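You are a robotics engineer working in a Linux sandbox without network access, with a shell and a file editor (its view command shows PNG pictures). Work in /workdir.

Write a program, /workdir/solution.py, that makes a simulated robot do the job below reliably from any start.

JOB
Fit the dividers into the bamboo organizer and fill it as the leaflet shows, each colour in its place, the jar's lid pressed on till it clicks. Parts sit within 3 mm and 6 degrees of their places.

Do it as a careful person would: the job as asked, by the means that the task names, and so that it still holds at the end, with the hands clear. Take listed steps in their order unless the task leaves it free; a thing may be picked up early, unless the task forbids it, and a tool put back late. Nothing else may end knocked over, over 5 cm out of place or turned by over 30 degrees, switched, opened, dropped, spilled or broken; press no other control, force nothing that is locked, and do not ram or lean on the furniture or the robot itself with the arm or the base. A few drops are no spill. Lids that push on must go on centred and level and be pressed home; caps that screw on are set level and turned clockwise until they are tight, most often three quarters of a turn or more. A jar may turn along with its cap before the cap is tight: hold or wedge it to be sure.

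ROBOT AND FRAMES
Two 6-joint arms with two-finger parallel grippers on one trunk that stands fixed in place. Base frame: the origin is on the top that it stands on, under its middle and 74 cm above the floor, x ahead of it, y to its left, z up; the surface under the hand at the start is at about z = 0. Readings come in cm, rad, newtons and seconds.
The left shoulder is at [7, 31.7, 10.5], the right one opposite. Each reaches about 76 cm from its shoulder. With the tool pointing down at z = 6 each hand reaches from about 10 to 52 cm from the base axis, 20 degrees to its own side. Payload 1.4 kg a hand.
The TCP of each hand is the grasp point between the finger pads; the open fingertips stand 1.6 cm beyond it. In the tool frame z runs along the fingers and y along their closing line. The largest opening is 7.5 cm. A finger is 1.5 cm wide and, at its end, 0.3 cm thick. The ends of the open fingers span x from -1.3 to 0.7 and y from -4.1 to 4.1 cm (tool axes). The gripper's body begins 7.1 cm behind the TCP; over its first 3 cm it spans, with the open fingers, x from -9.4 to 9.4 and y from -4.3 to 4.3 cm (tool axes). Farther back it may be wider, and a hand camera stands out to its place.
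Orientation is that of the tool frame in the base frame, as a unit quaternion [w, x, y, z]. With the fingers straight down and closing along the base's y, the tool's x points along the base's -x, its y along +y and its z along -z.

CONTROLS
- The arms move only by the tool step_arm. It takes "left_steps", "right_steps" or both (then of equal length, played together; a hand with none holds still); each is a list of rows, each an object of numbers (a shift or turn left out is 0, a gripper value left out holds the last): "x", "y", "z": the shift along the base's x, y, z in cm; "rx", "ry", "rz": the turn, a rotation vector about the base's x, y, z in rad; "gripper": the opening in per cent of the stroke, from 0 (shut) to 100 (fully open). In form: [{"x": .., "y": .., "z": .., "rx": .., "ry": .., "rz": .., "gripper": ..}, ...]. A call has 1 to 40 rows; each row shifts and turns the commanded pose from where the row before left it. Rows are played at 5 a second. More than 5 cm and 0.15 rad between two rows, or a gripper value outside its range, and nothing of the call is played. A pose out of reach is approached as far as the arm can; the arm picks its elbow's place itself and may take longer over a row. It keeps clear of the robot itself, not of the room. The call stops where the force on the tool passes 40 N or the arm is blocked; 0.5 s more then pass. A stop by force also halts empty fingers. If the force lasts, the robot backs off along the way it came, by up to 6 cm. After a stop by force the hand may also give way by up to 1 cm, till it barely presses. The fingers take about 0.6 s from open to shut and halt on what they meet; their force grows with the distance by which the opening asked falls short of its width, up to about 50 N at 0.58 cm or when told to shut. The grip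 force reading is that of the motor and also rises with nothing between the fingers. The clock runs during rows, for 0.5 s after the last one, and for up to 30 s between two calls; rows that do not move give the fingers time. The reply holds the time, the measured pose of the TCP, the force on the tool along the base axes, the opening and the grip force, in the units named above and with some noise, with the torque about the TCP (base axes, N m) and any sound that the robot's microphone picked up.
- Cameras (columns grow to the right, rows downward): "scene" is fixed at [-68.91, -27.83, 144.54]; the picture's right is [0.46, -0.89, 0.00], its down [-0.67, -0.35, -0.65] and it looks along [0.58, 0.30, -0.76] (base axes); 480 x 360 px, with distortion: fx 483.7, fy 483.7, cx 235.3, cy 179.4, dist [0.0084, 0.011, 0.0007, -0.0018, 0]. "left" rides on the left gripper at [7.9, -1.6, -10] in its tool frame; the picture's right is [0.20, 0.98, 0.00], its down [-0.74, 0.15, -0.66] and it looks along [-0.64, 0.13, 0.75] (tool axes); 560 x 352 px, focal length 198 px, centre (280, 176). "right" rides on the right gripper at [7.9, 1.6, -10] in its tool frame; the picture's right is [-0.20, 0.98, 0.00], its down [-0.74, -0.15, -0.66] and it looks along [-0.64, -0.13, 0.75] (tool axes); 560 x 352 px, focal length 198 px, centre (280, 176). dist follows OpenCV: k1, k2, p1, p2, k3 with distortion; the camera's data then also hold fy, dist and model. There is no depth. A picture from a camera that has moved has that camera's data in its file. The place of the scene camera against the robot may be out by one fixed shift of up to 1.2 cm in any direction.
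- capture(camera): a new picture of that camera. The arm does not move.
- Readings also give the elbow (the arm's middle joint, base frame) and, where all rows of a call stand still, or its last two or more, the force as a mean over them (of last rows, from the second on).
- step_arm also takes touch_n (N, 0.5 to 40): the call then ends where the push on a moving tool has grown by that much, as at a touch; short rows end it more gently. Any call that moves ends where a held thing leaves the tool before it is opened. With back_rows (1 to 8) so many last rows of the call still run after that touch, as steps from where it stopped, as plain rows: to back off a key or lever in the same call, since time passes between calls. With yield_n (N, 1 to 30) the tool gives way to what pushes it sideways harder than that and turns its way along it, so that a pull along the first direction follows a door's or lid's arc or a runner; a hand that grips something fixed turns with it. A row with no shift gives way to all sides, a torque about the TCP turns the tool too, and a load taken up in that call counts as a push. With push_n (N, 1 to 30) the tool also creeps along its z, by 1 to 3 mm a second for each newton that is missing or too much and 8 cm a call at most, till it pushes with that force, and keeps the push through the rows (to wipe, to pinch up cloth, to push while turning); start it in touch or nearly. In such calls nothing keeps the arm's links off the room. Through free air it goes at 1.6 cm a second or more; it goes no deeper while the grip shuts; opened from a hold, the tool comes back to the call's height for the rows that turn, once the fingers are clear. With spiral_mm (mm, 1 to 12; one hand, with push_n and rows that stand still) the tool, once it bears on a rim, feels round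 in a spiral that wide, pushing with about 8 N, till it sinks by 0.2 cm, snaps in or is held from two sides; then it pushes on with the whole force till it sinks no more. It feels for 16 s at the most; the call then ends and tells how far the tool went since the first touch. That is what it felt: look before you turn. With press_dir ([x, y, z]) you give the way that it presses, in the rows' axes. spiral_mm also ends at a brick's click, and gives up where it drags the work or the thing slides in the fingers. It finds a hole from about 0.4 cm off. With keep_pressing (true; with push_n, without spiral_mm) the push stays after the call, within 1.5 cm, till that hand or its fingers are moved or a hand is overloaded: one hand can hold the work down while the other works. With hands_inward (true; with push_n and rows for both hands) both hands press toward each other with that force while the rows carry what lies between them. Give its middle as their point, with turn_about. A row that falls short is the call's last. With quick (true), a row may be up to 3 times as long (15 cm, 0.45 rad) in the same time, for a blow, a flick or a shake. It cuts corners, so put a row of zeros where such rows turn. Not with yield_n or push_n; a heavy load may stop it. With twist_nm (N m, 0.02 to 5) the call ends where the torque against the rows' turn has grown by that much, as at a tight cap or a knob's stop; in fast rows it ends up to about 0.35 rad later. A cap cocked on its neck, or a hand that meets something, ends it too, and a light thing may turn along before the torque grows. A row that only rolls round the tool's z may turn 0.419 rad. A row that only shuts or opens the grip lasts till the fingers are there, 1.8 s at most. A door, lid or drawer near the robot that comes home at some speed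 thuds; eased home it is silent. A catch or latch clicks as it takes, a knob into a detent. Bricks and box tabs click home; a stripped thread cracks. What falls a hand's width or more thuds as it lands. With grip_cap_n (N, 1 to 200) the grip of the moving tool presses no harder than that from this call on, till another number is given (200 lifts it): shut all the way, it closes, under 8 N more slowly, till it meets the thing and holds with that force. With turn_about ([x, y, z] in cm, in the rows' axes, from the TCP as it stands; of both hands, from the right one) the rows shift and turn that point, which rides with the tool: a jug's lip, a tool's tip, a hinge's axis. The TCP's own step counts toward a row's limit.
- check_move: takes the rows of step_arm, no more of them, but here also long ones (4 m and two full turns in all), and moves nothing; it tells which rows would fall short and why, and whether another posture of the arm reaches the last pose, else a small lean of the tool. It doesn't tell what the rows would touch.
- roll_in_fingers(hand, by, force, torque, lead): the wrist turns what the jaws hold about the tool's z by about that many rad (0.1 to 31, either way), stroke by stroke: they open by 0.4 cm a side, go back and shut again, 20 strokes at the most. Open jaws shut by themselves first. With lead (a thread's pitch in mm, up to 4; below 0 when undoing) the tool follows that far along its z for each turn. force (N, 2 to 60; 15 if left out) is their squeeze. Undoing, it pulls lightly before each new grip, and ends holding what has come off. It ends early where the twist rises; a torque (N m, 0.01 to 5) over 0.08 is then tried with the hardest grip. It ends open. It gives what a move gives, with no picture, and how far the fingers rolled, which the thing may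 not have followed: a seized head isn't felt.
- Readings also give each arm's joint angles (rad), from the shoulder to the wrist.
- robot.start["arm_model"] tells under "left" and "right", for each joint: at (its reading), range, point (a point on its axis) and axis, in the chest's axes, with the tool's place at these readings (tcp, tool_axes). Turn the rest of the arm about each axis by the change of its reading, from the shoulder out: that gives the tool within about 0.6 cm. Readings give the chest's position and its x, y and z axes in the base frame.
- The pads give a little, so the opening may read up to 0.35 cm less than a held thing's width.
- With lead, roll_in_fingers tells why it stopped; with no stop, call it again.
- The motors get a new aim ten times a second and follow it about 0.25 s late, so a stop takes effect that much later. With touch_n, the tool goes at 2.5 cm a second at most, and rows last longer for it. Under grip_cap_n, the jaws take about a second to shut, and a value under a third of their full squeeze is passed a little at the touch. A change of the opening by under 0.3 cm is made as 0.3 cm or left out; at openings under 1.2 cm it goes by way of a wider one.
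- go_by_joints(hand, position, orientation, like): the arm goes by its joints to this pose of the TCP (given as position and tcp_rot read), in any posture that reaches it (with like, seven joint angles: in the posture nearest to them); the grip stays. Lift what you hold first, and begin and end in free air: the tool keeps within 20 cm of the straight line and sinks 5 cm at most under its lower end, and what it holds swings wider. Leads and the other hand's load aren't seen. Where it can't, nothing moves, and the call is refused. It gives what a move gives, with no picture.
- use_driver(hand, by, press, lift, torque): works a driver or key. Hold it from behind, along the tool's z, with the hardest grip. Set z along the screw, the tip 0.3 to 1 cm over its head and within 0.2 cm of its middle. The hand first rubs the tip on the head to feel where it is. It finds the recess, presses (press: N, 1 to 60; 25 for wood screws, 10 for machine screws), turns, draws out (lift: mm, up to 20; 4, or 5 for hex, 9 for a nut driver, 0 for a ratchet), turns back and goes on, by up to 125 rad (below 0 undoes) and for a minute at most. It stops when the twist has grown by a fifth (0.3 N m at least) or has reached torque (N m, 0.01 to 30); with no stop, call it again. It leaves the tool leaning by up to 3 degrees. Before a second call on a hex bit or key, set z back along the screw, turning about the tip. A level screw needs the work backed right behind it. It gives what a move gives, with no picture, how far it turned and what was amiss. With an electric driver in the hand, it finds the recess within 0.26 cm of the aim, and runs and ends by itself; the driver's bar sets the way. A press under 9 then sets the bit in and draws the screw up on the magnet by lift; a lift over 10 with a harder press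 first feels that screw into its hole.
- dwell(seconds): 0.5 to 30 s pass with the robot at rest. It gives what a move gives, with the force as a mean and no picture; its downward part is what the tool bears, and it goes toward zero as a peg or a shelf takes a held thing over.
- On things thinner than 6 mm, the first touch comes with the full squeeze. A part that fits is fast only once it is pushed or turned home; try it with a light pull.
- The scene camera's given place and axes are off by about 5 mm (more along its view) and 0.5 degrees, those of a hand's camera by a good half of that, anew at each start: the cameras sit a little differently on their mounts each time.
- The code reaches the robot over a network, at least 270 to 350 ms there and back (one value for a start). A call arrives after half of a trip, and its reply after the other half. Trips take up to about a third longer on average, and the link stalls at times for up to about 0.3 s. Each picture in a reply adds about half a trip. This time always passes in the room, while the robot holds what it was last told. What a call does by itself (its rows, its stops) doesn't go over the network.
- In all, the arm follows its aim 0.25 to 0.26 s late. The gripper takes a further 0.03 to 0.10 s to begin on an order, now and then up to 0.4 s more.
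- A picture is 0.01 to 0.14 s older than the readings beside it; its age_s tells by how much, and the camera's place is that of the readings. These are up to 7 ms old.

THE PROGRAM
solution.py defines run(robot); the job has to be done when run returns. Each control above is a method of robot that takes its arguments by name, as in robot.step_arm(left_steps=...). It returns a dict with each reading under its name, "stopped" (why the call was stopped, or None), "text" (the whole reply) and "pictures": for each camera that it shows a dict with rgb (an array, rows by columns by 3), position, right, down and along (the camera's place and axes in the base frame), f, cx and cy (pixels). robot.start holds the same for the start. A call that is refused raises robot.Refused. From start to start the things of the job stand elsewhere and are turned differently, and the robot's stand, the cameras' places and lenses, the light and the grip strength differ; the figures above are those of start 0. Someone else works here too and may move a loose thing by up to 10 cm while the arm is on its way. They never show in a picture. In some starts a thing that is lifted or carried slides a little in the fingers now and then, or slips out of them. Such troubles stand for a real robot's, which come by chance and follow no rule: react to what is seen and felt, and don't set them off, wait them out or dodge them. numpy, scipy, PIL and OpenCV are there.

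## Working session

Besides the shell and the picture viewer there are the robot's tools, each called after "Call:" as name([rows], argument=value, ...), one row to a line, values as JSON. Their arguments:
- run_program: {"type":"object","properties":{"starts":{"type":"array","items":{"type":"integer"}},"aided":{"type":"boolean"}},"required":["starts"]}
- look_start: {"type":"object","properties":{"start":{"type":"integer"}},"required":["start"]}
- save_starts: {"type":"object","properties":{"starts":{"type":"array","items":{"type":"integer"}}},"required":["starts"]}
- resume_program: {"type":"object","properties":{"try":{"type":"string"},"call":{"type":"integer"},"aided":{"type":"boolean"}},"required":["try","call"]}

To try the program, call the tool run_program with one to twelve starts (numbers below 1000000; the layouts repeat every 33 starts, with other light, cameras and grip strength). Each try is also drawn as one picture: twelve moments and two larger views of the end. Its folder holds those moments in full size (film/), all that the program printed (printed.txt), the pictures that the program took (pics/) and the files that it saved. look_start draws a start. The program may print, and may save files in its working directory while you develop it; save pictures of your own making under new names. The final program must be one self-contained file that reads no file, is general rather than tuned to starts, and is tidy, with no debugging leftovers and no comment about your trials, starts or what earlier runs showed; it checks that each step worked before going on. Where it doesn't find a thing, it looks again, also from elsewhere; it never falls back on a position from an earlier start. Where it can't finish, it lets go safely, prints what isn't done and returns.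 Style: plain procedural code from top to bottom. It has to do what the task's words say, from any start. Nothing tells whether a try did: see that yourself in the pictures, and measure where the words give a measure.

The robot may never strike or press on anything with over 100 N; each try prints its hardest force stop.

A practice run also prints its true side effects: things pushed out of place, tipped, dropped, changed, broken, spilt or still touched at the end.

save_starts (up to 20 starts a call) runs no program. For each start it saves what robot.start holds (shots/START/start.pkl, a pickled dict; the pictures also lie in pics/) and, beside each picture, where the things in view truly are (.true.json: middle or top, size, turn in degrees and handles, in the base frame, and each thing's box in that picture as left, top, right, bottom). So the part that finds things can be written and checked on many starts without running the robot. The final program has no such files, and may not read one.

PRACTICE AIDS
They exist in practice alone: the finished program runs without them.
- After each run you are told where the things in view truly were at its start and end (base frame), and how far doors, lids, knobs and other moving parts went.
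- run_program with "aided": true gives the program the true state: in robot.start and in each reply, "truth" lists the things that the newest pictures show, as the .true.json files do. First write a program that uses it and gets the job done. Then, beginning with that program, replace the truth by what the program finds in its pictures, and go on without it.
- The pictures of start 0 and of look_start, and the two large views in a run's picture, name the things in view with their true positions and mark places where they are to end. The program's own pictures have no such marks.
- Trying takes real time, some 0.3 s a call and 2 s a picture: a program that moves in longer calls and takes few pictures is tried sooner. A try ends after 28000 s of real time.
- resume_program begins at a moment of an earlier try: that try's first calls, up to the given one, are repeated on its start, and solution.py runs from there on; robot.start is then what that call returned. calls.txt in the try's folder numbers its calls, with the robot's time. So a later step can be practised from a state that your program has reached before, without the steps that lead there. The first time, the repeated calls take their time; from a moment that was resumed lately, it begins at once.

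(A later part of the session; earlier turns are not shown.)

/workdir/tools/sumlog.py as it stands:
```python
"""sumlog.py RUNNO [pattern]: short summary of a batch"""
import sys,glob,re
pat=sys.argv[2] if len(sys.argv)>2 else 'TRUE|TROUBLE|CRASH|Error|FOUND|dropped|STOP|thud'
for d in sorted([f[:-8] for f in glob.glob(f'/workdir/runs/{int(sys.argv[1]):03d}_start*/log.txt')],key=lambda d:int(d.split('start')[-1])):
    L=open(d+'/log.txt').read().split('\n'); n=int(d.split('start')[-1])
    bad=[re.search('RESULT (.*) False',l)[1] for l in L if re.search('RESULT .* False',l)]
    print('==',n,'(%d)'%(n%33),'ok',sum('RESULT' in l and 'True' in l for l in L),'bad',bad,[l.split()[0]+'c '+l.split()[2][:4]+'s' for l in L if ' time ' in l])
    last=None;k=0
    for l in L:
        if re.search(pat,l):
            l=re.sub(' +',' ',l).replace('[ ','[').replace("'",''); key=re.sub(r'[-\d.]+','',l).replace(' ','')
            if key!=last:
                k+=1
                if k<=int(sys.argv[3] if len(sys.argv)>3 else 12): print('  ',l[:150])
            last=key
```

Call:
run_program(starts=[36,38,42,43,47,63], aided=true)

```text
start 36: the program ran to its end; ended at 1190 s after 808 calls; force stops 0; side effects: none; picture: runs/030_start36/film.png
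truly, at the start (base frame, cm): bamboo organizer middle [49.1, 4.0, 2.3], turned 175.0 degrees; long divider middle [75.1, 8.8, 2.5], turned 158.0 degrees; long divider middle [76.4, 12.0, 2.5], turned 158.0 degrees; cross divider middle [77.6, 15.1, 2.5], turned 158.0 degrees; cross divider middle [78.9, 18.3, 2.5], turned 158.0 degrees; short divider middle [80.1, 21.4, 2.5], turned 158.0 degrees; red nail polish middle [38.7, 20.6, 4.0], turned 166.0 degrees; teal nail polish middle [29.8, 13.6, 4.0], turned 172.0 degrees; yellow nail polish middle [20.6, 14.2, 4.0], turned 153.0 degrees; blue nail polish middle [19.0, 8.7, 4.0], turned -179.0 degrees; lipstick stand middle [29.7, -2.5, 2.7], turned 160.0 degrees; pink lipstick middle [34.0, 4.3, 3.6], turned 173.0 degrees; orange lipstick middle [26.5, 8.8, 3.6], turned -178.0 degrees; purple lipstick middle [20.5, 1.8, 3.6], turned -179.0 degrees; cotton swab jar middle [14.3, 2.3, 3.5], turned -169.0 degrees; jar lid middle [22.4, -13.1, 0.7], turned -179.0 degrees
truly, at the end (base frame, cm): bamboo organizer middle [44.5, 7.9, 2.3], turned 116.0 degrees; long divider middle [43.2, 7.2, 2.5], turned 116.0 degrees; long divider middle [47.2, 9.1, 2.5], turned 116.0 degrees; cross divider middle [45.1, 6.6, 2.5], turned -154.0 degrees; cross divider middle [47.0, 2.6, 2.5], turned -154.0 degrees; short divider middle [40.4, 10.8, 2.5], turned -154.0 degrees; red nail polish middle [52.4, 2.9, 4.5], turned 154.0 degrees; teal nail polish middle [50.5, 6.9, 4.5], turned -146.0 degrees; yellow nail polish middle [48.5, 1.1, 4.5], turned -154.0 degrees; blue nail polish middle [46.7, 5.0, 4.5], turned -176.0 degrees; lipstick stand middle [47.0, 14.1, 3.2], turned 116.0 degrees; pink lipstick middle [48.4,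 11.1, 6.9], turned 178.0 degrees; orange lipstick middle [46.9, 14.2, 6.9], turned -180.0 degrees; purple lipstick middle [45.5, 17.2, 6.9], turned -152.0 degrees; cotton swab jar middle [37.3, 12.7, 4.0], turned -154.0 degrees; jar lid middle [37.3, 12.7, 7.4], turned -172.0 degrees
All parts are in place.

start 38: the program ran to its end; ended at 1436 s after 1026 calls; force stops 0; side effects: none; picture: runs/030_start38/film.png
truly, at the start (base frame, cm): bamboo organizer middle [49.3, 5.3, 2.3], turned 166.0 degrees; long divider middle [74.0, -1.2, 2.5], turned 156.0 degrees; long divider middle [75.4, 1.9, 2.5], turned 156.0 degrees; cross divider middle [76.8, 5.0, 2.5], turned 156.0 degrees; cross divider middle [78.2, 8.1, 2.5], turned 156.0 degrees; short divider middle [79.6, 11.2, 2.5], turned 156.0 degrees; red nail polish middle [32.2, 9.3, 4.0], turned -175.0 degrees; teal nail polish middle [30.8, 16.2, 4.0], turned 169.0 degrees; yellow nail polish middle [33.5, 24.2, 4.0], turned 159.0 degrees; blue nail polish middle [16.5, 14.9, 4.0], turned -145.0 degrees; lipstick stand middle [28.4, -4.7, 2.7], turned 153.0 degrees; pink lipstick middle [33.6, 3.4, 3.6], turned 148.0 degrees; orange lipstick middle [27.7, 10.1, 3.6], turned 173.0 degrees; purple lipstick middle [21.6, 12.2, 3.6], turned 155.0 degrees; cotton swab jar middle [17.2, 2.8, 3.5], turned 165.0 degrees; jar lid middle [15.1, -7.4, 0.7], turned -171.0 degrees
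truly, at the end (base frame, cm): bamboo organizer middle [43.2, 0.5, 2.3], turned 90.0 degrees; long divider middle [41.8, 0.6, 2.5], turned 90.0 degrees; long divider middle [46.2, 0.5, 2.5], turned 90.0 degrees; cross divider middle [43.3, -0.9, 2.5], turned -180.0 degrees; cross divider middle [43.2, -5.3, 2.5], turned -180.0 degrees; short divider middle [40.8, 5.0, 2.5], turned -179.0 degrees; red nail polish middle [48.1, -7.2, 4.5], turned 144.0 degrees; teal nail polish middle [48.3, -3.0, 4.5], turned -165.0 degrees; yellow nail polish middle [43.9, -7.4, 4.5], turned 101.0 degrees; blue nail polish middle [44.1, -3.0, 4.5], turned -165.0 degrees; lipstick stand middle [48.2, 4.9, 3.2], turned 90.0 degrees; pink lipstick middle [48.1, 1.5, 6.9], turned 129.0 degrees; orange lipstick middle [48.1, 5.0, 6.9], turned 146.0 degrees; purple lipstick middle [48.1, 8.3, 6.9], turned 91.0 degrees; cotton swab jar middle [38.5, 7.7, 4.0], turned 172.0 degrees; jar lid middle [38.5, 7.7, 7.4], turned -160.0 degrees
All parts are in place.

start 42: the program ran to its end; ended at 3039 s after 2345 calls; force stops 0; side effects: none; picture: runs/030_start42/film.png
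truly, at the start (base frame, cm): bamboo organizer middle [39.3, 23.9, 2.3], turned -139.0 degrees; long divider middle [61.1, 37.4, 2.5], turned -114.0 degrees; long divider middle [58.0, 38.8, 2.5], turned -114.0 degrees; cross divider middle [54.9, 40.2, 2.5], turned -114.0 degrees; cross divider middle [51.8, 41.6, 2.5], turned -114.0 degrees; short divider middle [48.7, 43.0, 2.5], turned -114.0 degrees; red nail polish middle [23.7, 29.4, 4.0], turned -125.0 degrees; teal nail polish middle [17.9, 18.0, 4.0], turned -123.0 degrees; yellow nail polish middle [6.2, 15.4, 4.0], turned -135.0 degrees; blue nail polish middle [16.4, 10.1, 4.0], turned -118.0 degrees; lipstick stand middle [29.9, 4.8, 2.7], turned -154.0 degrees; pink lipstick middle [23.0, 13.2, 3.6], turned -125.0 degrees; orange lipstick middle [24.6, 8.7, 3.6], turned -133.0 degrees; purple lipstick middle [13.8, 15.1, 3.6], turned -152.0 degrees; cotton swab jar middle [15.5, -2.6, 3.5], turned -158.0 degrees; jar lid middle [35.2, -10.9, 0.7], turned -101.0 degrees
truly, at the end (base frame, cm): bamboo organizer middle [36.7, 24.1, 2.3], turned 153.0 degrees; long divider middle [36.2, 22.8, 2.5], turned 153.0 degrees; long divider middle [38.1, 26.8, 2.5], turned 153.0 degrees; cross divider middle [38.0, 23.5, 2.5], turned -117.0 degrees; cross divider middle [42.0, 21.5, 2.5], turned -117.0 degrees; short divider middle [46.8, 46.8, 2.5], turned -133.0 degrees; red nail polish middle [46.0, 25.2, 4.5], turned -136.0 degrees; teal nail polish middle [42.2, 27.2, 4.5], turned -126.0 degrees; yellow nail polish middle [44.2, 21.2, 4.5], turned -102.0 degrees; blue nail polish middle [40.3, 23.2, 4.5], turned -88.0 degrees; lipstick stand middle [34.9, 30.8, 3.2], turned 153.0 degrees; pink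 lipstick middle [38.0, 29.2, 6.9], turned -121.0 degrees; orange lipstick middle [34.8, 30.7, 6.9], turned -108.0 degrees; purple lipstick middle [31.8, 32.3, 6.9], turned -159.0 degrees; cotton swab jar middle [28.3, 23.1, 4.0], turned -136.0 degrees; jar lid middle [28.3, 23.1, 7.4], turned -96.0 degrees
Not done: short divider, jar.

start 43: the program ran to its end; ended at 460 s after 327 calls; force stops 0; side effects: none; picture: runs/030_start43/film.png
truly, at the start (base frame, cm): bamboo organizer middle [51.9, 3.7, 2.3], turned 174.0 degrees; long divider middle [76.3, 6.9, 2.5], turned 180.0 degrees; long divider middle [76.4, 10.3, 2.5], turned 180.0 degrees; cross divider middle [76.4, 13.7, 2.5], turned 180.0 degrees; cross divider middle [76.4, 17.1, 2.5], turned 180.0 degrees; short divider middle [76.5, 20.5, 2.5], turned 180.0 degrees; red nail polish middle [32.8, 17.7, 4.0], turned -166.0 degrees; teal nail polish middle [29.5, 9.0, 4.0], turned 156.0 degrees; yellow nail polish middle [19.8, 21.0, 4.0], turned -173.0 degrees; lipstick stand middle [31.0, -1.1, 2.7], turned -172.0 degrees; pink lipstick middle [33.1, -7.1, 3.6], turned -174.0 degrees; orange lipstick middle [35.5, 11.4, 3.6], turned -170.0 degrees; purple lipstick middle [24.2, 11.5, 3.6], turned -160.0 degrees; cotton swab jar middle [16.3, 3.3, 3.5], turned 168.0 degrees; jar lid middle [21.2, -11.0, 0.7], turned -147.0 degrees; leaflet middle [60.9, -16.1, 13.3], turned 174.0 degrees
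truly, at the end (base frame, cm): bamboo organizer middle [40.1, 26.6, 2.3], turned 126.0 degrees; long divider middle [38.9, 25.8, 2.5], turned 127.0 degrees; long divider middle [42.5, 28.3, 2.5], turned 127.0 degrees; cross divider middle [62.1, 16.9, 2.5], turned 169.0 degrees; cross divider middle [62.8, 20.1, 2.5], turned 169.0 degrees; short divider middle [63.4, 23.7, 2.5], turned 169.0 degrees; red nail polish middle [32.8, 17.7, 4.0], turned -166.0 degrees; teal nail polish middle [29.5, 9.0, 4.0], turned 156.0 degrees; yellow nail polish middle [19.8, 21.0, 4.0], turned -173.0 degrees; blue nail polish middle [27.6, 24.3, 4.0], turned 153.0 degrees; lipstick stand middle [31.0, -1.1, 2.7], turned -172.0 degrees; pink lipstick middle [33.1, -7.1, 3.6], turned -174.0 degrees; orange lipstick middle [35.5, 11.4, 3.6], turned -170.0 degrees; purple lipstick middle [24.2, 11.5, 3.6], turned -160.0 degrees; cotton swab jar middle [16.3, 3.3, 3.5], turned 168.0 degrees; jar lid middle [21.2, -11.0, 0.7], turned -147.0 degrees
Not done: first cross divider, second cross divider, short divider, red polish, teal polish, yellow polish, blue polish, stand, pink lipstick, orange lipstick, purple lipstick, jar, lid.

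start 47: the program ran to its end; ended at 1304 s after 908 calls; force stops 0; side effects: none; picture: runs/030_start47/film.png
truly, at the start (base frame, cm): bamboo organizer middle [45.8, 4.0, 2.3], turned 175.0 degrees; long divider middle [76.9, -2.7, 2.5], turned -164.0 degrees; long divider middle [76.0, 0.5, 2.5], turned -164.0 degrees; cross divider middle [75.1, 3.8, 2.5], turned -164.0 degrees; cross divider middle [74.1, 7.1, 2.5], turned -164.0 degrees; short divider middle [73.2, 10.4, 2.5], turned -164.0 degrees; red nail polish middle [32.1, 26.5, 4.0], turned -171.0 degrees; teal nail polish middle [30.4, 16.9, 4.0], turned 179.0 degrees; yellow nail polish middle [21.6, 19.3, 4.0], turned 179.0 degrees; blue nail polish middle [15.5, 18.0, 4.0], turned -168.0 degrees; lipstick stand middle [25.7, -0.6, 2.7], turned -172.0 degrees; pink lipstick middle [41.6, 18.1, 3.6], turned 172.0 degrees; orange lipstick middle [36.1, 20.0, 3.6], turned 159.0 degrees; purple lipstick middle [23.6, 13.1, 3.6], turned -142.0 degrees; cotton swab jar middle [9.8, 8.9, 3.5], turned -176.0 degrees; jar lid middle [17.3, 9.9, 0.7], turned 168.0 degrees
truly, at the end (base frame, cm): bamboo organizer middle [39.2, 2.6, 2.3], turned 116.0 degrees; long divider middle [37.9, 2.0, 2.5], turned 116.0 degrees; long divider middle [41.8, 3.9, 2.5], turned 116.0 degrees; cross divider middle [39.7, 1.3, 2.5], turned -154.0 degrees; cross divider middle [41.7, -2.6, 2.5], turned -154.0 degrees; short divider middle [35.1, 5.5, 2.5], turned -154.0 degrees; red nail polish middle [46.9, -2.2, 4.5], turned 141.0 degrees; teal nail polish middle [45.4, 1.7, 4.5], turned -166.0 degrees; yellow nail polish middle [43.3, -4.2, 4.5], turned 140.0 degrees; blue nail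 polish middle [41.3, -0.2, 4.5], turned 179.0 degrees; lipstick stand middle [41.8, 8.9, 3.2], turned 116.0 degrees; pink lipstick middle [43.2, 5.9, 6.9], turned -176.0 degrees; orange lipstick middle [41.7, 9.0, 6.9], turned 71.0 degrees; purple lipstick middle [40.2, 12.1, 6.9], turned 165.0 degrees; cotton swab jar middle [31.9, 7.3, 4.0], turned -172.0 degrees; jar lid middle [31.9, 7.3, 7.4], turned 168.0 degrees
All parts are in place.

start 63: the program ran to its end; ended at 1207 s after 810 calls; force stops 0; side effects: none; picture: runs/030_start63/film.png
truly, at the start (base frame, cm): bamboo organizer middle [36.8, 25.0, 2.3], turned -133.0 degrees; long divider middle [57.6, 39.4, 2.5], turned -154.0 degrees; cross divider middle [56.1, 42.5, 2.5], turned -154.0 degrees; cross divider middle [54.6, 45.5, 2.5], turned -154.0 degrees; short divider middle [53.1, 48.5, 2.5], turned -154.0 degrees; red nail polish middle [23.7, 16.7, 4.0], turned -161.0 degrees; teal nail polish middle [14.7, 19.3, 4.0], turned -114.0 degrees; yellow nail polish middle [12.4, 9.3, 4.0], turned -148.0 degrees; blue nail polish middle [3.7, 7.7, 4.0], turned -157.0 degrees; lipstick stand middle [34.3, 4.9, 2.7], turned -140.0 degrees; pink lipstick middle [29.4, 9.2, 3.6], turned -116.0 degrees; orange lipstick middle [25.8, 6.3, 3.6], turned -148.0 degrees; purple lipstick middle [27.2, 13.0, 3.6], turned -155.0 degrees; cotton swab jar middle [16.0, -0.8, 3.5], turned -121.0 degrees; jar lid middle [33.5, -8.7, 0.7], turned -171.0 degrees; cactus middle [29.3, -44.9, 8.1], turned -135.0 degrees
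truly, at the end (base frame, cm): bamboo organizer middle [34.8, 27.7, 2.3], turned 163.0 degrees; long divider middle [34.3, 26.4, 2.5], turned 163.0 degrees; long divider middle [35.7, 30.6, 2.5], turned 163.0 degrees; cross divider middle [36.1, 27.3, 2.5], turned -107.0 degrees; cross divider middle [40.3, 26.1, 2.5], turned -107.0 degrees; short divider middle [29.9, 26.8, 2.5], turned -106.0 degrees; red nail polish middle [43.8, 30.4, 4.5], turned -158.0 degrees; teal nail polish middle [39.7, 31.5, 4.5], turned -110.0 degrees; yellow nail polish middle [42.6, 26.1, 4.5], turned -100.0 degrees; blue nail polish middle [38.4, 27.4, 4.5], turned -54.0 degrees; lipstick stand middle [31.8, 33.8, 3.2], turned 164.0 degrees; pink lipstick middle [35.0, 32.8, 6.9], turned -108.0 degrees; orange lipstick middle [31.7, 33.8, 6.9], turned -148.0 degrees; purple lipstick middle [28.5, 34.7, 6.9], turned -133.0 degrees; cotton swab jar middle [26.3, 25.5, 4.0], turned -109.0 degrees; jar lid middle [26.3, 25.5, 7.4], turned -98.0 degrees
All parts are in place.
```

```bash
cd /workdir && cat src/a_math.py src/b_shapes.py src/c_filter.py
```

```text
"""Fit the dividers into the bamboo organizer and fill it as the leaflet shows.

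The left arm does the work. Its hand camera measures the things, the held part and the
arm's own error by fitting shape models to the pictures, and one Kalman filter keeps all
of these estimates. Lengths are in cm, angles in rad, and poses are 4 x 4 matrices.
"""
import re
from contextlib import suppress
from types import SimpleNamespace

import cv2
import numpy as np
from scipy.sparse import csr_matrix
from scipy.sparse.csgraph import dijkstra
from scipy.spatial import ConvexHull
from scipy.spatial.transform import Rotation

DEG = np.pi / 180
S = SimpleNamespace()


class Trouble(Exception):
    """A step did not work."""


class NoWay(Trouble):
    """The arm cannot get to a pose."""


class NoGrip(Trouble):
    """No grip suits a part."""


class NotFound(Trouble):
    """A thing is nowhere to be seen."""


# ---------------------------------------------------------------- poses

def pose(x=0.0, y=0.0, z=0.0, yaw=0.0, pitch=0.0, roll=0.0):
    """Pose from a place and turns about z, y and x. Arrays give a stack of poses."""
    x, y, z, yaw, pitch, roll = np.broadcast_arrays(x, y, z, yaw, pitch, roll)
    ca, sa, cb, sb, cc, sc = (f(a) for a in (yaw, pitch, roll) for f in (np.cos, np.sin))
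    zero = np.zeros(x.shape)
    rows = [ca * cb, ca * sb * sc - sa * cc, ca * sb * cc + sa * sc, x,
            sa * cb, sa * sb * sc + ca * cc, sa * sb * cc - ca * sc, y,
            -sb, cb * sc, cb * cc, z, zero, zero, zero, zero + 1]
    return np.stack(rows, -1).reshape(x.shape + (4, 4))


def tool_pose(x, y, z, heading, tilt):
    """Tool pointing down, its fingertips swung out along the heading by the tilt."""
    return pose(x, y, z, heading, np.pi - tilt)


def inverse(T):
    return np.linalg.inv(T)


def carry(T, points):
    """Points given in the frame T, expressed in the frame that T is given in."""
    return points @ np.swapaxes(T[..., :3, :3], -1, -2) + T[..., None, :3, 3]


def from_twist(twist):
    T = np.eye(4)
    T[:3, :3] = cv2.Rodrigues(np.array(twist[3:], float))[0]
    T[:3, 3] = twist[:3]
    return T


def to_twist(T):
    return np.r_[T[:3, 3], Rotation.from_matrix(T[:3, :3]).as_rotvec()]


def adjoint(T):
    """Matrix that takes a twist from the frame T to the frame that T is given in."""
    R = T[:3, :3]
    return np.block([[R, np.cross(T[:3, 3], R.T).T], [np.zeros((3, 3)), R]])


def difference(start, goal):
    """Shift and turn, both along the base axes, that lead from one pose to another."""
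    turn = Rotation.from_matrix(goal[:3, :3] @ start[:3, :3].T).as_rotvec()
    return np.r_[goal[:3, 3] - start[:3, 3], turn]


def shifted(T, step):
    """The pose after a shift and a turn along the base axes."""
    moved = from_twist(step) @ T
    moved[:3, 3] = T[:3, 3] + step[:3]
    return moved


def raised(T, height):
    return pose(z=height) @ T


def apart(start, goals):
    """How far a pose is from others, a turn counting as the way of a point 12 cm out."""
    return norm(goals[..., :3, 3] - start[:3, 3]) + 8.5 * norm(norm(goals[..., :3, :3] - start[:3, :3]))


def yaw_of(T):
    return np.arctan2(T[..., 1, 0], T[..., 0, 0])


def wrap(angle):
    return (angle + np.pi) % (2 * np.pi) - np.pi


def norm(vectors):
    return np.linalg.norm(vectors, axis=-1)


def unit(vectors):
    return vectors / (norm(vectors)[..., None] + 1e-12)


def combinations(*choices):
    """Every combination of the choices, as one flat array for each of them."""
    return [grid.ravel() for grid in np.meshgrid(*choices, indexing='ij')]


# ---------------------------------------------------------------- the left arm

ARM_BASE = np.array([6.0, 30.0])
SHOULDER_OUT, SHOULDER_UP = 2.0, 10.5
UPPER_ARM, FOREARM, WRIST_LINK, ELBOW_BEND = 26.4, 25.22, 7.37, 0.2404
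WRIST_IN_TOOL = np.array([-4.4, 0.0, -16.66, 1.0])
JOINT_RANGE = np.array([[-2.58, 3.01], [-1.53, 2.05], [0.42, 3.05],
                        [-1.535, 1.535], [0.04, 3.1], [-2.059, 2.059]])


def links_of(joints):
    """Frames on the six joints and of the tool, for one or many sets of joint angles."""
    q = np.moveaxis(joints, -1, 0)
    base = pose(*ARM_BASE, SHOULDER_UP, -q[0])
    shoulder = base @ pose(SHOULDER_OUT, pitch=q[1])
    elbow = shoulder @ pose(z=UPPER_ARM, pitch=q[2] - ELBOW_BEND)
    bend = elbow @ pose(z=FOREARM, pitch=q[3] + ELBOW_BEND)
    wrist = bend @ pose(z=WRIST_LINK, roll=np.pi / 2 - q[4])
    roll = wrist @ pose(yaw=-q[5])
    return base, shoulder, elbow, bend, wrist, roll, roll @ pose(*-WRIST_IN_TOOL[:3])


def joints_for(tools):
    """Joint angles for tool poses. For a pose out of reach the elbow is straight."""
    wrist = tools @ WRIST_IN_TOOL
    out = wrist[..., :2] - ARM_BASE
    azimuth = np.arctan2(out[..., 1], out[..., 0])
    M = pose(yaw=-azimuth) @ tools
    pitch = np.arctan2(M[..., 0, 2], M[..., 2, 2]) % (2 * np.pi)
    r = norm(out) - SHOULDER_OUT - WRIST_LINK * np.sin(pitch)
    z = wrist[..., 2] - SHOULDER_UP - WRIST_LINK * np.cos(pitch)
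    cosine = (r * r + z * z - UPPER_ARM ** 2 - FOREARM ** 2) / (2 * UPPER_ARM * FOREARM)
    fold = np.arccos(np.clip(cosine, -1, 1))
    lift = np.arctan2(r, z) - np.arctan2(FOREARM * np.sin(fold), UPPER_ARM + FOREARM * np.cos(fold))
    joints = np.stack([-azimuth, lift, fold + ELBOW_BEND, pitch - lift - fold - ELBOW_BEND,
                       np.pi / 2 + np.arcsin(np.clip(M[..., 1, 2], -1, 1)),
                       -np.arctan2(M[..., 1, 0], M[..., 1, 1])], -1)
    return joints


def room_of(joints):
    """How far the joints stay inside their ranges. For the elbow, 1 cm of reach counts as 0.1."""
    room = np.minimum(joints - JOINT_RANGE[:, 0], JOINT_RANGE[:, 1] - joints)
    spare_reach = 6.45 * np.square((joints[..., 2] - ELBOW_BEND).clip(0)) - 0.21
    return np.minimum(room.min(-1), spare_reach / 10)


def joint_screws(joints):
    """The twist in the base frame that a turn of each joint gives the tool."""
    screws = [adjoint(link)[:, axis] for link, axis in zip(links_of(joints), (5, 4, 4, 4, 3, 5))]
    return np.array(screws).T * [-1, 1, 1, 1, -1, -1]


# ---------------------------------------------------------------- shapes

def solid(corners, colour):
    """A convex solid with its faces, and its edges as two ends and two face normals."""
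    corners = np.array(corners, float)
    hull = ConvexHull(corners)
    normals = hull.equations[:, :3]
    edges = [[*corners[np.delete(triangle, k)], normals[face], normals[other]]
             for face, triangle in enumerate(hull.simplices)
             for k, other in enumerate(hull.neighbors[face])
             if other > face and normals[face] @ normals[other] < 0.9999]
    return dict(corners=corners, planes=np.unique(hull.equations.round(6), axis=0),
                edges=np.array(edges), colour=colour)


def box(xs, ys, zs, colour):
    return solid([(x, y, z) for x in xs for y in ys for z in zs], colour)


def drum(profile, colour, x=0.0, y=0.0):
    """A round solid from pairs of radius and height."""
    angles = np.arange(24) * 15 * DEG
    return solid([(x + 1.005 * r * np.cos(a), y + 1.005 * r * np.sin(a), z)
                  for r, z in profile for a in angles], colour)


def between(low, high, cuts, width):
    """The stretches from low to high that cuts of this width leave."""
    ends = [low, *(cut + side * width / 2 for cut in sorted(cuts) for side in (-1, 1)), high]
    return list(zip(ends[::2], ends[1::2]))


def shape(parts):
    """Convex solids joined into one shape. Its skin is a set of points along its edges."""
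    most = max(len(part['planes']) for part in parts)
    corners = np.vstack([part['corners'] for part in parts])
    low, high = corners.min(0), corners.max(0)
    edges = np.vstack([part['edges'] for part in parts])
    skin = np.vstack([np.linspace(a, b, int(3 * norm(b - a)) + 2) for a, b in edges[:, :2]])
    skin = skin[np.unique((skin / 0.8).round(), axis=0, return_index=True)[1]]
    return SimpleNamespace(
        planes=np.array([np.resize(part['planes'], (most, 4)) for part in parts]),
        colours=np.array([COLOUR_NAMES.index(part['colour']) for part in parts]),
        edges=edges, skin=skin, corners=corners, middle=(low + high) / 2, half=(high - low) / 2)


def organizer_shape():
    parts = [box((-10.4, 10.4), (-7.6, 7.6), (0, FLOOR), 'bamboo')]
    for side in (-1, 1):
        parts.append(box((-11, 11), (7.6 * side, 8.2 * side), (0, RIM), 'bamboo'))
        parts.append(box((10.4 * side, 11 * side), (-7.6, 7.6), (0, RIM), 'bamboo'))
        for xs in between(-10.4, 10.4, GROOVES_X if side > 0 else GROOVES_X[:2], GROOVE):
            parts.append(box(xs, (7.2 * side, 7.6 * side), (FLOOR, RIM), 'bamboo'))
        for ys in between(-7.2, 7.2, GROOVES_Y, GROOVE):
            parts.append(box((10 * side, 10.4 * side), ys, (FLOOR, RIM), 'bamboo'))
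    return shape(parts)


def divider_shape(length, notches, notched_on_top):
    whole, cut = ((0, 2), (2, 4)) if notched_on_top else ((2, 4), (0, 2))
    parts = [box((-length / 2, length / 2), (-0.2, 0.2), whole, 'brown')]
    parts += [box(xs, (-0.2, 0.2), cut, 'brown')
              for xs in between(-length / 2, length / 2, notches, NOTCH)]
    return shape(parts)


def rack_shape():
    return shape([box((-4.5, 4.5), (-8.2, 8.2), (0, SLOT_FLOOR), 'pale')] +
                 [box((-4.5, 4.5), ys, (SLOT_FLOOR, 1.7), 'pale')
                  for ys in between(-8.2, 8.2, SLOTS.values(), 0.6)])


def stand_shape():
    return shape([box((-5.4, 5.4), (-1.8, 1.8), (0, HOLE_FLOOR), 'white')] +
                 [box((-5.4, 5.4), (side * HOLE / 2, side * 1.8), (HOLE_FLOOR, 5.4), 'white')
                  for side in (-1, 1)] +
                 [box(xs, (-HOLE / 2, HOLE / 2), (HOLE_FLOOR, 5.4), 'white')
                  for xs in between(-5.4, 5.4, (-HOLE_PITCH, 0, HOLE_PITCH), HOLE)])


def polish_shape(colour):
    return shape([drum([(1.6, 0), (1.65, 3.17), (0.82, 4.47)], colour),
                  drum([(0.87, 4.47), (0.75, 8)], colour)])


def lipstick_shape(colour):
    return shape([drum([(0.94, 0), (0.94, 2.4)], 'black'),
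                  drum([(1.0, 2.4), (1.0, 7.2)], colour)])


def jar_shape():
    """The jar. The swabs in its mouth show as a pale patch without clear edges."""
    swabs = {**drum([(1.7, 6.9), (1.7, 7.01)], 'white'), 'edges': np.zeros((0, 4, 3))}
    return shape([drum([(2.5, 0), (2.5, 6.3)], 'green'), drum([(2.27, 6.3), (2.27, 7)], 'green'), swabs])


def finger_shape(side):
    """A finger, with its pad in the plane y = 0."""
    rings = [[(x, side * y, z) for x in (back, 0.72) for y in ys] for z, back, ys in
             [(1.42, -0.48, (0, 0.25)), (-1.23, -2.55, (0, 0.71)), (-6.6, -8.26, (0.69, 2.94))]]
    return shape([solid(rings[0] + rings[1], 'black'), solid(rings[1] + rings[2], 'black')])


# Mean and spread of each colour's redness, blueness and brightness against the table.
COLOURS = {
    'table': [(0.0, 0.0, -0.1), (0.03, 0.03, 0.28)],
    'white': [(0.02, -0.01, 0.4), (0.03, 0.04, 0.22)],
    'black': [(0.0, 0.01, -1.4), (0.06, 0.06, 0.33)],
    'bamboo': [(0.26, -0.49, 0.0), (0.05, 0.08, 0.4)],
    'pale': [(0.16, -0.26, -0.1), (0.04, 0.06, 0.35)],
    'brown': [(0.39, -0.42, -0.6), (0.07, 0.1, 0.3)],
    'red': [(1.03, 0.06, -0.08), (0.22, 0.07, 0.33)],
    'teal': [(-0.78, 0.03, -0.25), (0.2, 0.05, 0.33)],
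    'yellow': [(0.15, -1.05, 0.25), (0.06, 0.25, 0.33)],
    'blue': [(-0.25, 0.56, -0.12), (0.1, 0.12, 0.35)],
    'pink': [(0.56, 0.2, 0.2), (0.06, 0.06, 0.3)],
    'orange': [(0.7, -0.82, 0.2), (0.07, 0.17, 0.3)],
    'purple': [(0.38, 0.67, -0.18), (0.08, 0.13, 0.33)],
    'green': [(-0.26, -0.21, -0.15), (0.07, 0.06, 0.4)],
}
COLOUR_NAMES = list(COLOURS)
TABLE, WHITE, BLACK = 0, 1, 2
FLOOR, RIM, GROOVE, NOTCH, SLOT_FLOOR = 0.5, 4.6, 0.48, 0.5, 0.5
GROOVES_X, GROOVES_Y = (-5.8, -1.4, 4.4), (-3.0, 1.4)
HOLE, HOLE_PITCH, HOLE_FLOOR = 2.25, 3.4, 2.8
SLOTS = {'first long divider': 3.4, 'second long divider': 6.8, 'first cross divider': -3.4,
         'second cross divider': 0.0, 'short divider': -6.8}
FINGERS = ['finger -', 'finger +']
PADS = pose(-0.1, 0, 0.7)
ROBOT_PARTS = ['trunk', 'arm base', 'right hand']
DIVIDERS = list(SLOTS)
POLISHES = [colour + ' polish' for colour in ('red', 'teal', 'yellow', 'blue')]
LIPSTICKS = [colour + ' lipstick' for colour in ('pink', 'orange', 'purple')]

SHAPES = {
    'organizer': organizer_shape(),
    'rack': rack_shape(),
    **{name: divider_shape(20.6, GROOVES_X, True) for name in DIVIDERS[:2]},
    **{name: divider_shape(15.0, GROOVES_Y, False) for name in DIVIDERS[2:4]},
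    'short divider': divider_shape(10.2, [-1.0], False),
    **{name: polish_shape(name.split()[0]) for name in POLISHES},
    **{name: lipstick_shape(name.split()[0]) for name in LIPSTICKS},
    'stand': stand_shape(),
    'jar': jar_shape(),
    'lid': shape([drum([(2.6, 0), (2.6, 1.4)], 'white')]),
    'leaflet': shape([solid([(x, y, z) for y in (-21, 21)
                             for x, z in ((0, 0), (14, 26.5), (19.3, 0))], 'white')]),
    'trunk': shape([drum([(6.5, 0), (6.5, 10)], 'black'), drum([(3.5, 10), (3.5, 60)], 'black')]),
    'arm base': shape([drum([(4.5, 0), (4.5, 13)], 'black')]),
    'right hand': shape([drum([(5, -2), (10, 6), (10, 30)], 'black')]),
    # The space from which the robot keeps its hand by itself.
    'body zone': shape([drum([(8, 0), (8, 7)], 'black', 4.8, 26.5), drum([(5, 0), (5, 17.5)], 'black', 6.9, 29.5),
                        drum([(9, 0), (2, 46)], 'black', -3.7, -1.8)]),
    'finger -': finger_shape(-1),
    'finger +': finger_shape(1),
}


# ---------------------------------------------------------------- estimates

EXACT = np.zeros(6)
HAND_SPREAD = np.repeat([0.13, 0.3 * DEG], 3)
JOINT_ERROR_SPREAD = np.array([0.7, 0.9, 1.0, 4.0, 1.5, 2.0]) * DEG


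def start_estimates(start):
    """Set up the joints' errors and a frame for each part of the arm and each shape."""
    names = ['base', 'hand', 'camera', *SHAPES]
    S.frames = {name: SimpleNamespace(parent=None, local=np.eye(4), at=slice(6 * k + 6, 6 * k + 12))
                for k, name in enumerate(names)}
    S.joint_error = np.zeros(6)
    S.covariance = np.diag(np.r_[JOINT_ERROR_SPREAD ** 2, np.zeros(6 * len(names))])
    S.known, S.lost, S.fallen, S.held = [], set(), set(), None
    S.tried, S.random, S.taken_from, S.snapped = [], np.random.default_rng(0), np.eye(4), False
    S.mount = inverse(read_pose(start)) @ camera_pose(start['pictures']['left'])
    set_frame('base', None, np.eye(4), [2.0] * 3 + [0.8 * DEG] * 3)
    set_frame('hand', 'arm', np.eye(4), HAND_SPREAD)
    set_frame('camera', 'hand', S.mount, [0.25] * 3 + [0.35 * DEG] * 3)
    for finger in FINGERS:
        set_frame(finger, 'hand', np.eye(4), EXACT)
    set_frame('arm base', None, pose(*ARM_BASE), EXACT)
    set_frame('right hand', None, pose(*start['right_position']), EXACT)
    for divider, y in SLOTS.items():
        set_frame(divider, 'rack', pose(0, y, SLOT_FLOOR), [0.1, 0.04, 0.01, 0.01, 0.001, 0.003])
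    # In the middle of the work space the fingertips are read right to some millimetres.
    S.reading = tool_pose(40, 24, 8, 0, 0)
    note_reading(S.reading)
    hold_to('hand', None, S.reading, [0.6] * 3 + [1.0] * 3)
    note_reply(start)
    S.aim = S.reading


def read_pose(reply):
    T = pose(*reply['left_position'])
    T[:3, :3] = Rotation.from_quat(np.roll(reply['left_tcp_rot'], -1)).as_matrix()
    return T


def camera_pose(picture):
    T = pose(*picture['position'])
    axes = np.array([picture['right'], picture['down'], picture['along']]).T
    T[:3, :3] = Rotation.from_matrix(axes).as_matrix()
    return T


def note_reply(reply):
    S.reply = reply
    S.opening = reply['left_opening']
    for finger, side in zip(FINGERS, (-1, 1)):
        S.frames[finger].local = pose(y=side * S.opening / 2)
    note_reading(read_pose(reply))


def note_reading(reading):
    """Take in a new pose reading. The farther the hand went, the less its error is known."""
    kept = np.exp(-apart(S.reading, reading) / 30)
    hand = S.frames['hand']
    hand.local = from_twist(kept * to_twist(hand.local))
    S.covariance[hand.at] *= kept
    S.covariance[:, hand.at] *= kept
    loosen('hand', np.sqrt(1 - kept ** 2) * HAND_SPREAD)
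    S.reading, S.joints = reading, joints_for(reading)
    work_out_arm()


def work_out_arm():
    S.arm = links_of(S.joints + S.joint_error)[-1]
    S.screws = joint_screws(S.joints + S.joint_error)


def place_of(name):
    """The estimated pose of a frame in the base frame."""
    if name is None:
        return np.eye(4)
    if name == 'arm':
        return S.frames['base'].local @ S.arm
    return place_of(S.frames[name].parent) @ S.frames[name].local


def relative(name, other):
    return inverse(place_of(other)) @ place_of(name)


def sensitivity(name, other=None):
    """How the pose of a frame against another, in its own axes, depends on the state."""
    rows = np.zeros((6, len(S.covariance)))
    for link, sign in ((name, 1), (other, -1)):
        while link is not None:
            if link == 'arm':
                rows[:, :6] += sign * adjoint(place_of('base')) @ S.screws
                link = 'base'
            rows[:, S.frames[link].at] += sign * adjoint(place_of(link))
            link = S.frames[link].parent
    return adjoint(inverse(place_of(name))) @ rows


def uncertainty(name, other=None):
    rows = sensitivity(name, other)
    return rows @ S.covariance @ rows.T


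def set_frame(name, parent, local, spread):
    """Start a frame anew at this pose, independent of all that was known of it."""
    frame = S.frames[name]
    frame.parent, frame.local = parent, np.array(local)
    S.covariance[frame.at] = 0
    S.covariance[:, frame.at] = 0
    loosen(name, spread)


def loosen(name, spread, axes=np.eye(4)):
    """Allow for a frame having moved by this much, along axes that are given in it."""
    at, change = S.frames[name].at, adjoint(axes) * spread
    S.covariance[at, at] += change @ change.T


def loosen_on_table(name, shift, turn):
    """Allow for a thing having slid and turned on its support."""
    upright = inverse(place_of(name))
    upright[:3, 3] = 0
    loosen(name, [shift, shift, 0.005, 5e-4, 5e-4, turn], upright)


def attach(name, parent):
    """From now on the frame rides with this parent."""
    frame = S.frames[name]
    change = np.eye(len(S.covariance))
    change[frame.at] = sensitivity(name, parent)
    frame.local, frame.parent = relative(name, parent), parent
    S.covariance = change @ S.covariance @ change.T


def update(name, other, information, twist):
    """Take in that a frame lies off by this twist against another."""
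    rows = sensitivity(name, other)
    spread = S.covariance @ rows.T
    gain = spread @ np.linalg.solve(np.eye(6) + information @ rows @ spread, information)
    S.covariance = S.covariance - gain @ spread.T
    S.covariance = (S.covariance + S.covariance.T) / 2
    change = gain @ twist
    S.joint_error = S.joint_error + change[:6]
    work_out_arm()
    for frame in S.frames.values():
        frame.local = frame.local @ from_twist(change[frame.at])


def hold_to(name, other, target, spread):
    """Take in that a frame lies at this pose against another, within the spread."""
    update(name, other, np.diag(1 / np.square(spread)), to_twist(inverse(relative(name, other)) @ target))


def riding_with(name):
    """A known thing and all that rides with it."""
    return [name] + [rider for other in S.known if S.frames[other].parent == name
                     for rider in riding_with(other)]
```

```bash
cd /workdir && python3 tools/sumlog.py 030 'TRUE|TROUBLE|CRASH|Error|FOUND|dropped|STOP|thud|caught|FINAL' 30 | cut -c1-220
```

```text
== 36 (3) ok 15 bad [] ['807c 949.s']
    55 TRUE moved bamboo organizer [49.1 4. 2.3] -> [44.7 7.8 2.3] tilt 0
    807 FINAL red:0.29/0.0/0 tea:0.26/0.0/0 yel:0.23/0.0/0 sta:0.25/0.0/0 pin:0.34/0.0/0 ora:0.35/0.0/0 pur:0.25/0.0/0
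== 38 (5) ok 15 bad [] ['1025c 1172s']
    56 TRUE moved bamboo organizer [49.3 5.3 2.3] -> [43.4 0.4 2.3] tilt 0
    167 caught second long divider [-0.63 -0.02 3.66 -0. 0.05 -0.01] None
    445 TROUBLE teal polish the teal polish cannot be put in as it is held at [put_in, choose_turn]
    448 TRUE inhand teal polish [-0.83 -0.53 0.36] tilt 0 (-3) op 1.68
    448 TROUBLE teal polish the teal polish cannot be put in as it is held at [put_in, choose_turn]
    454 TRUE inhand teal polish [-0.79 -0.55 0.38] tilt 4 (4) op 1.68
    471 TRUE moved teal nail polish [31.9 15.2 5.4] -> [31.5 15.4 4. ] tilt 0
   1025 FINAL red:0.42/0.0/0 sta:0.20/0.0/0 pin:0.30/0.0/0 ora:0.32/0.0/0 pur:0.30/0.0/0 jar:0.32/-0.0/0 lid:0.32/0.0/0
== 42 (9) ok 15 bad [] ['2344c 2754s']
    52 TRUE moved bamboo organizer [39.3 23.9 2.3] -> [36.8 24.3 2.3] tilt 0
    912 TROUBLE short divider there is no grip for the short divider at [pick_up]
   2290 TROUBLE short divider the short divider cannot be set down at [pick_up, shift, set_down]
   2307 TRUE inhand short divider [-0.49 0.77 0.37] tilt 1 (1) op 0.33
   2344 FINAL sho:27.39/0.0/0 red:0.21/0.0/0 sta:0.25/0.0/0 ora:0.34/0.0/0 pur:0.31/0.0/0 jar:0.41/-0.0/0 lid:0.41/0.0/0
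== 43 (10) ok 2 bad [] ['326c 344.s']
    57 TRUE moved bamboo organizer [51.9 3.7 2.3] -> [40.7 26.2 2.3] tilt 0
    205 TROUBLE first cross divider the first cross divider is not where it was at [pick_up, grasp, close_on]
    326 FINAL fir:19.25/0.0/0 sec:22.53/0.0/10 sho:28.28/0.0/0 red:17.11/-0.5/0 tea:24.52/-0.5/0 yel:25.65/-0.5/0 blu:15.26/-0.5/0 sta:35.95/-0.5/0 pin:3
== 47 (14) ok 15 bad [] ['907c 1109s']
    55 TRUE moved bamboo organizer [45.8 4. 2.3] -> [40.4 2.5 2.3] tilt 0
    78 TROUBLE arrange the rack is not where it was at [arrange, drag, close_on]
    445 TRUE inhand red polish [-0.43 0.47 0.39] tilt 1 (1) op 1.66
    907 FINAL red:0.49/0.0/0 blu:0.21/0.0/0 pin:0.26/0.0/0 ora:0.30/0.0/0 pur:0.33/0.0/0
== 63 (30) ok 15 bad [] ['809c 994.s']
    54 TRUE moved bamboo organizer [36.8 25. 2.3] -> [34.9 27.6 2.3] tilt 0
    232 TRUE inhand second cross divider [0.09 0.09 0.08] tilt 7 (6) op 0.31
    232 caught second cross divider [-0.18 -0.11 3.1 0. 0.14 0.01] None
    809 FINAL sta:0.35/0.0/0 pin:0.40/0.0/0 ora:0.44/0.0/0 pur:0.44/0.0/0 jar:0.26/-0.0/0 lid:0.26/0.0/0
```

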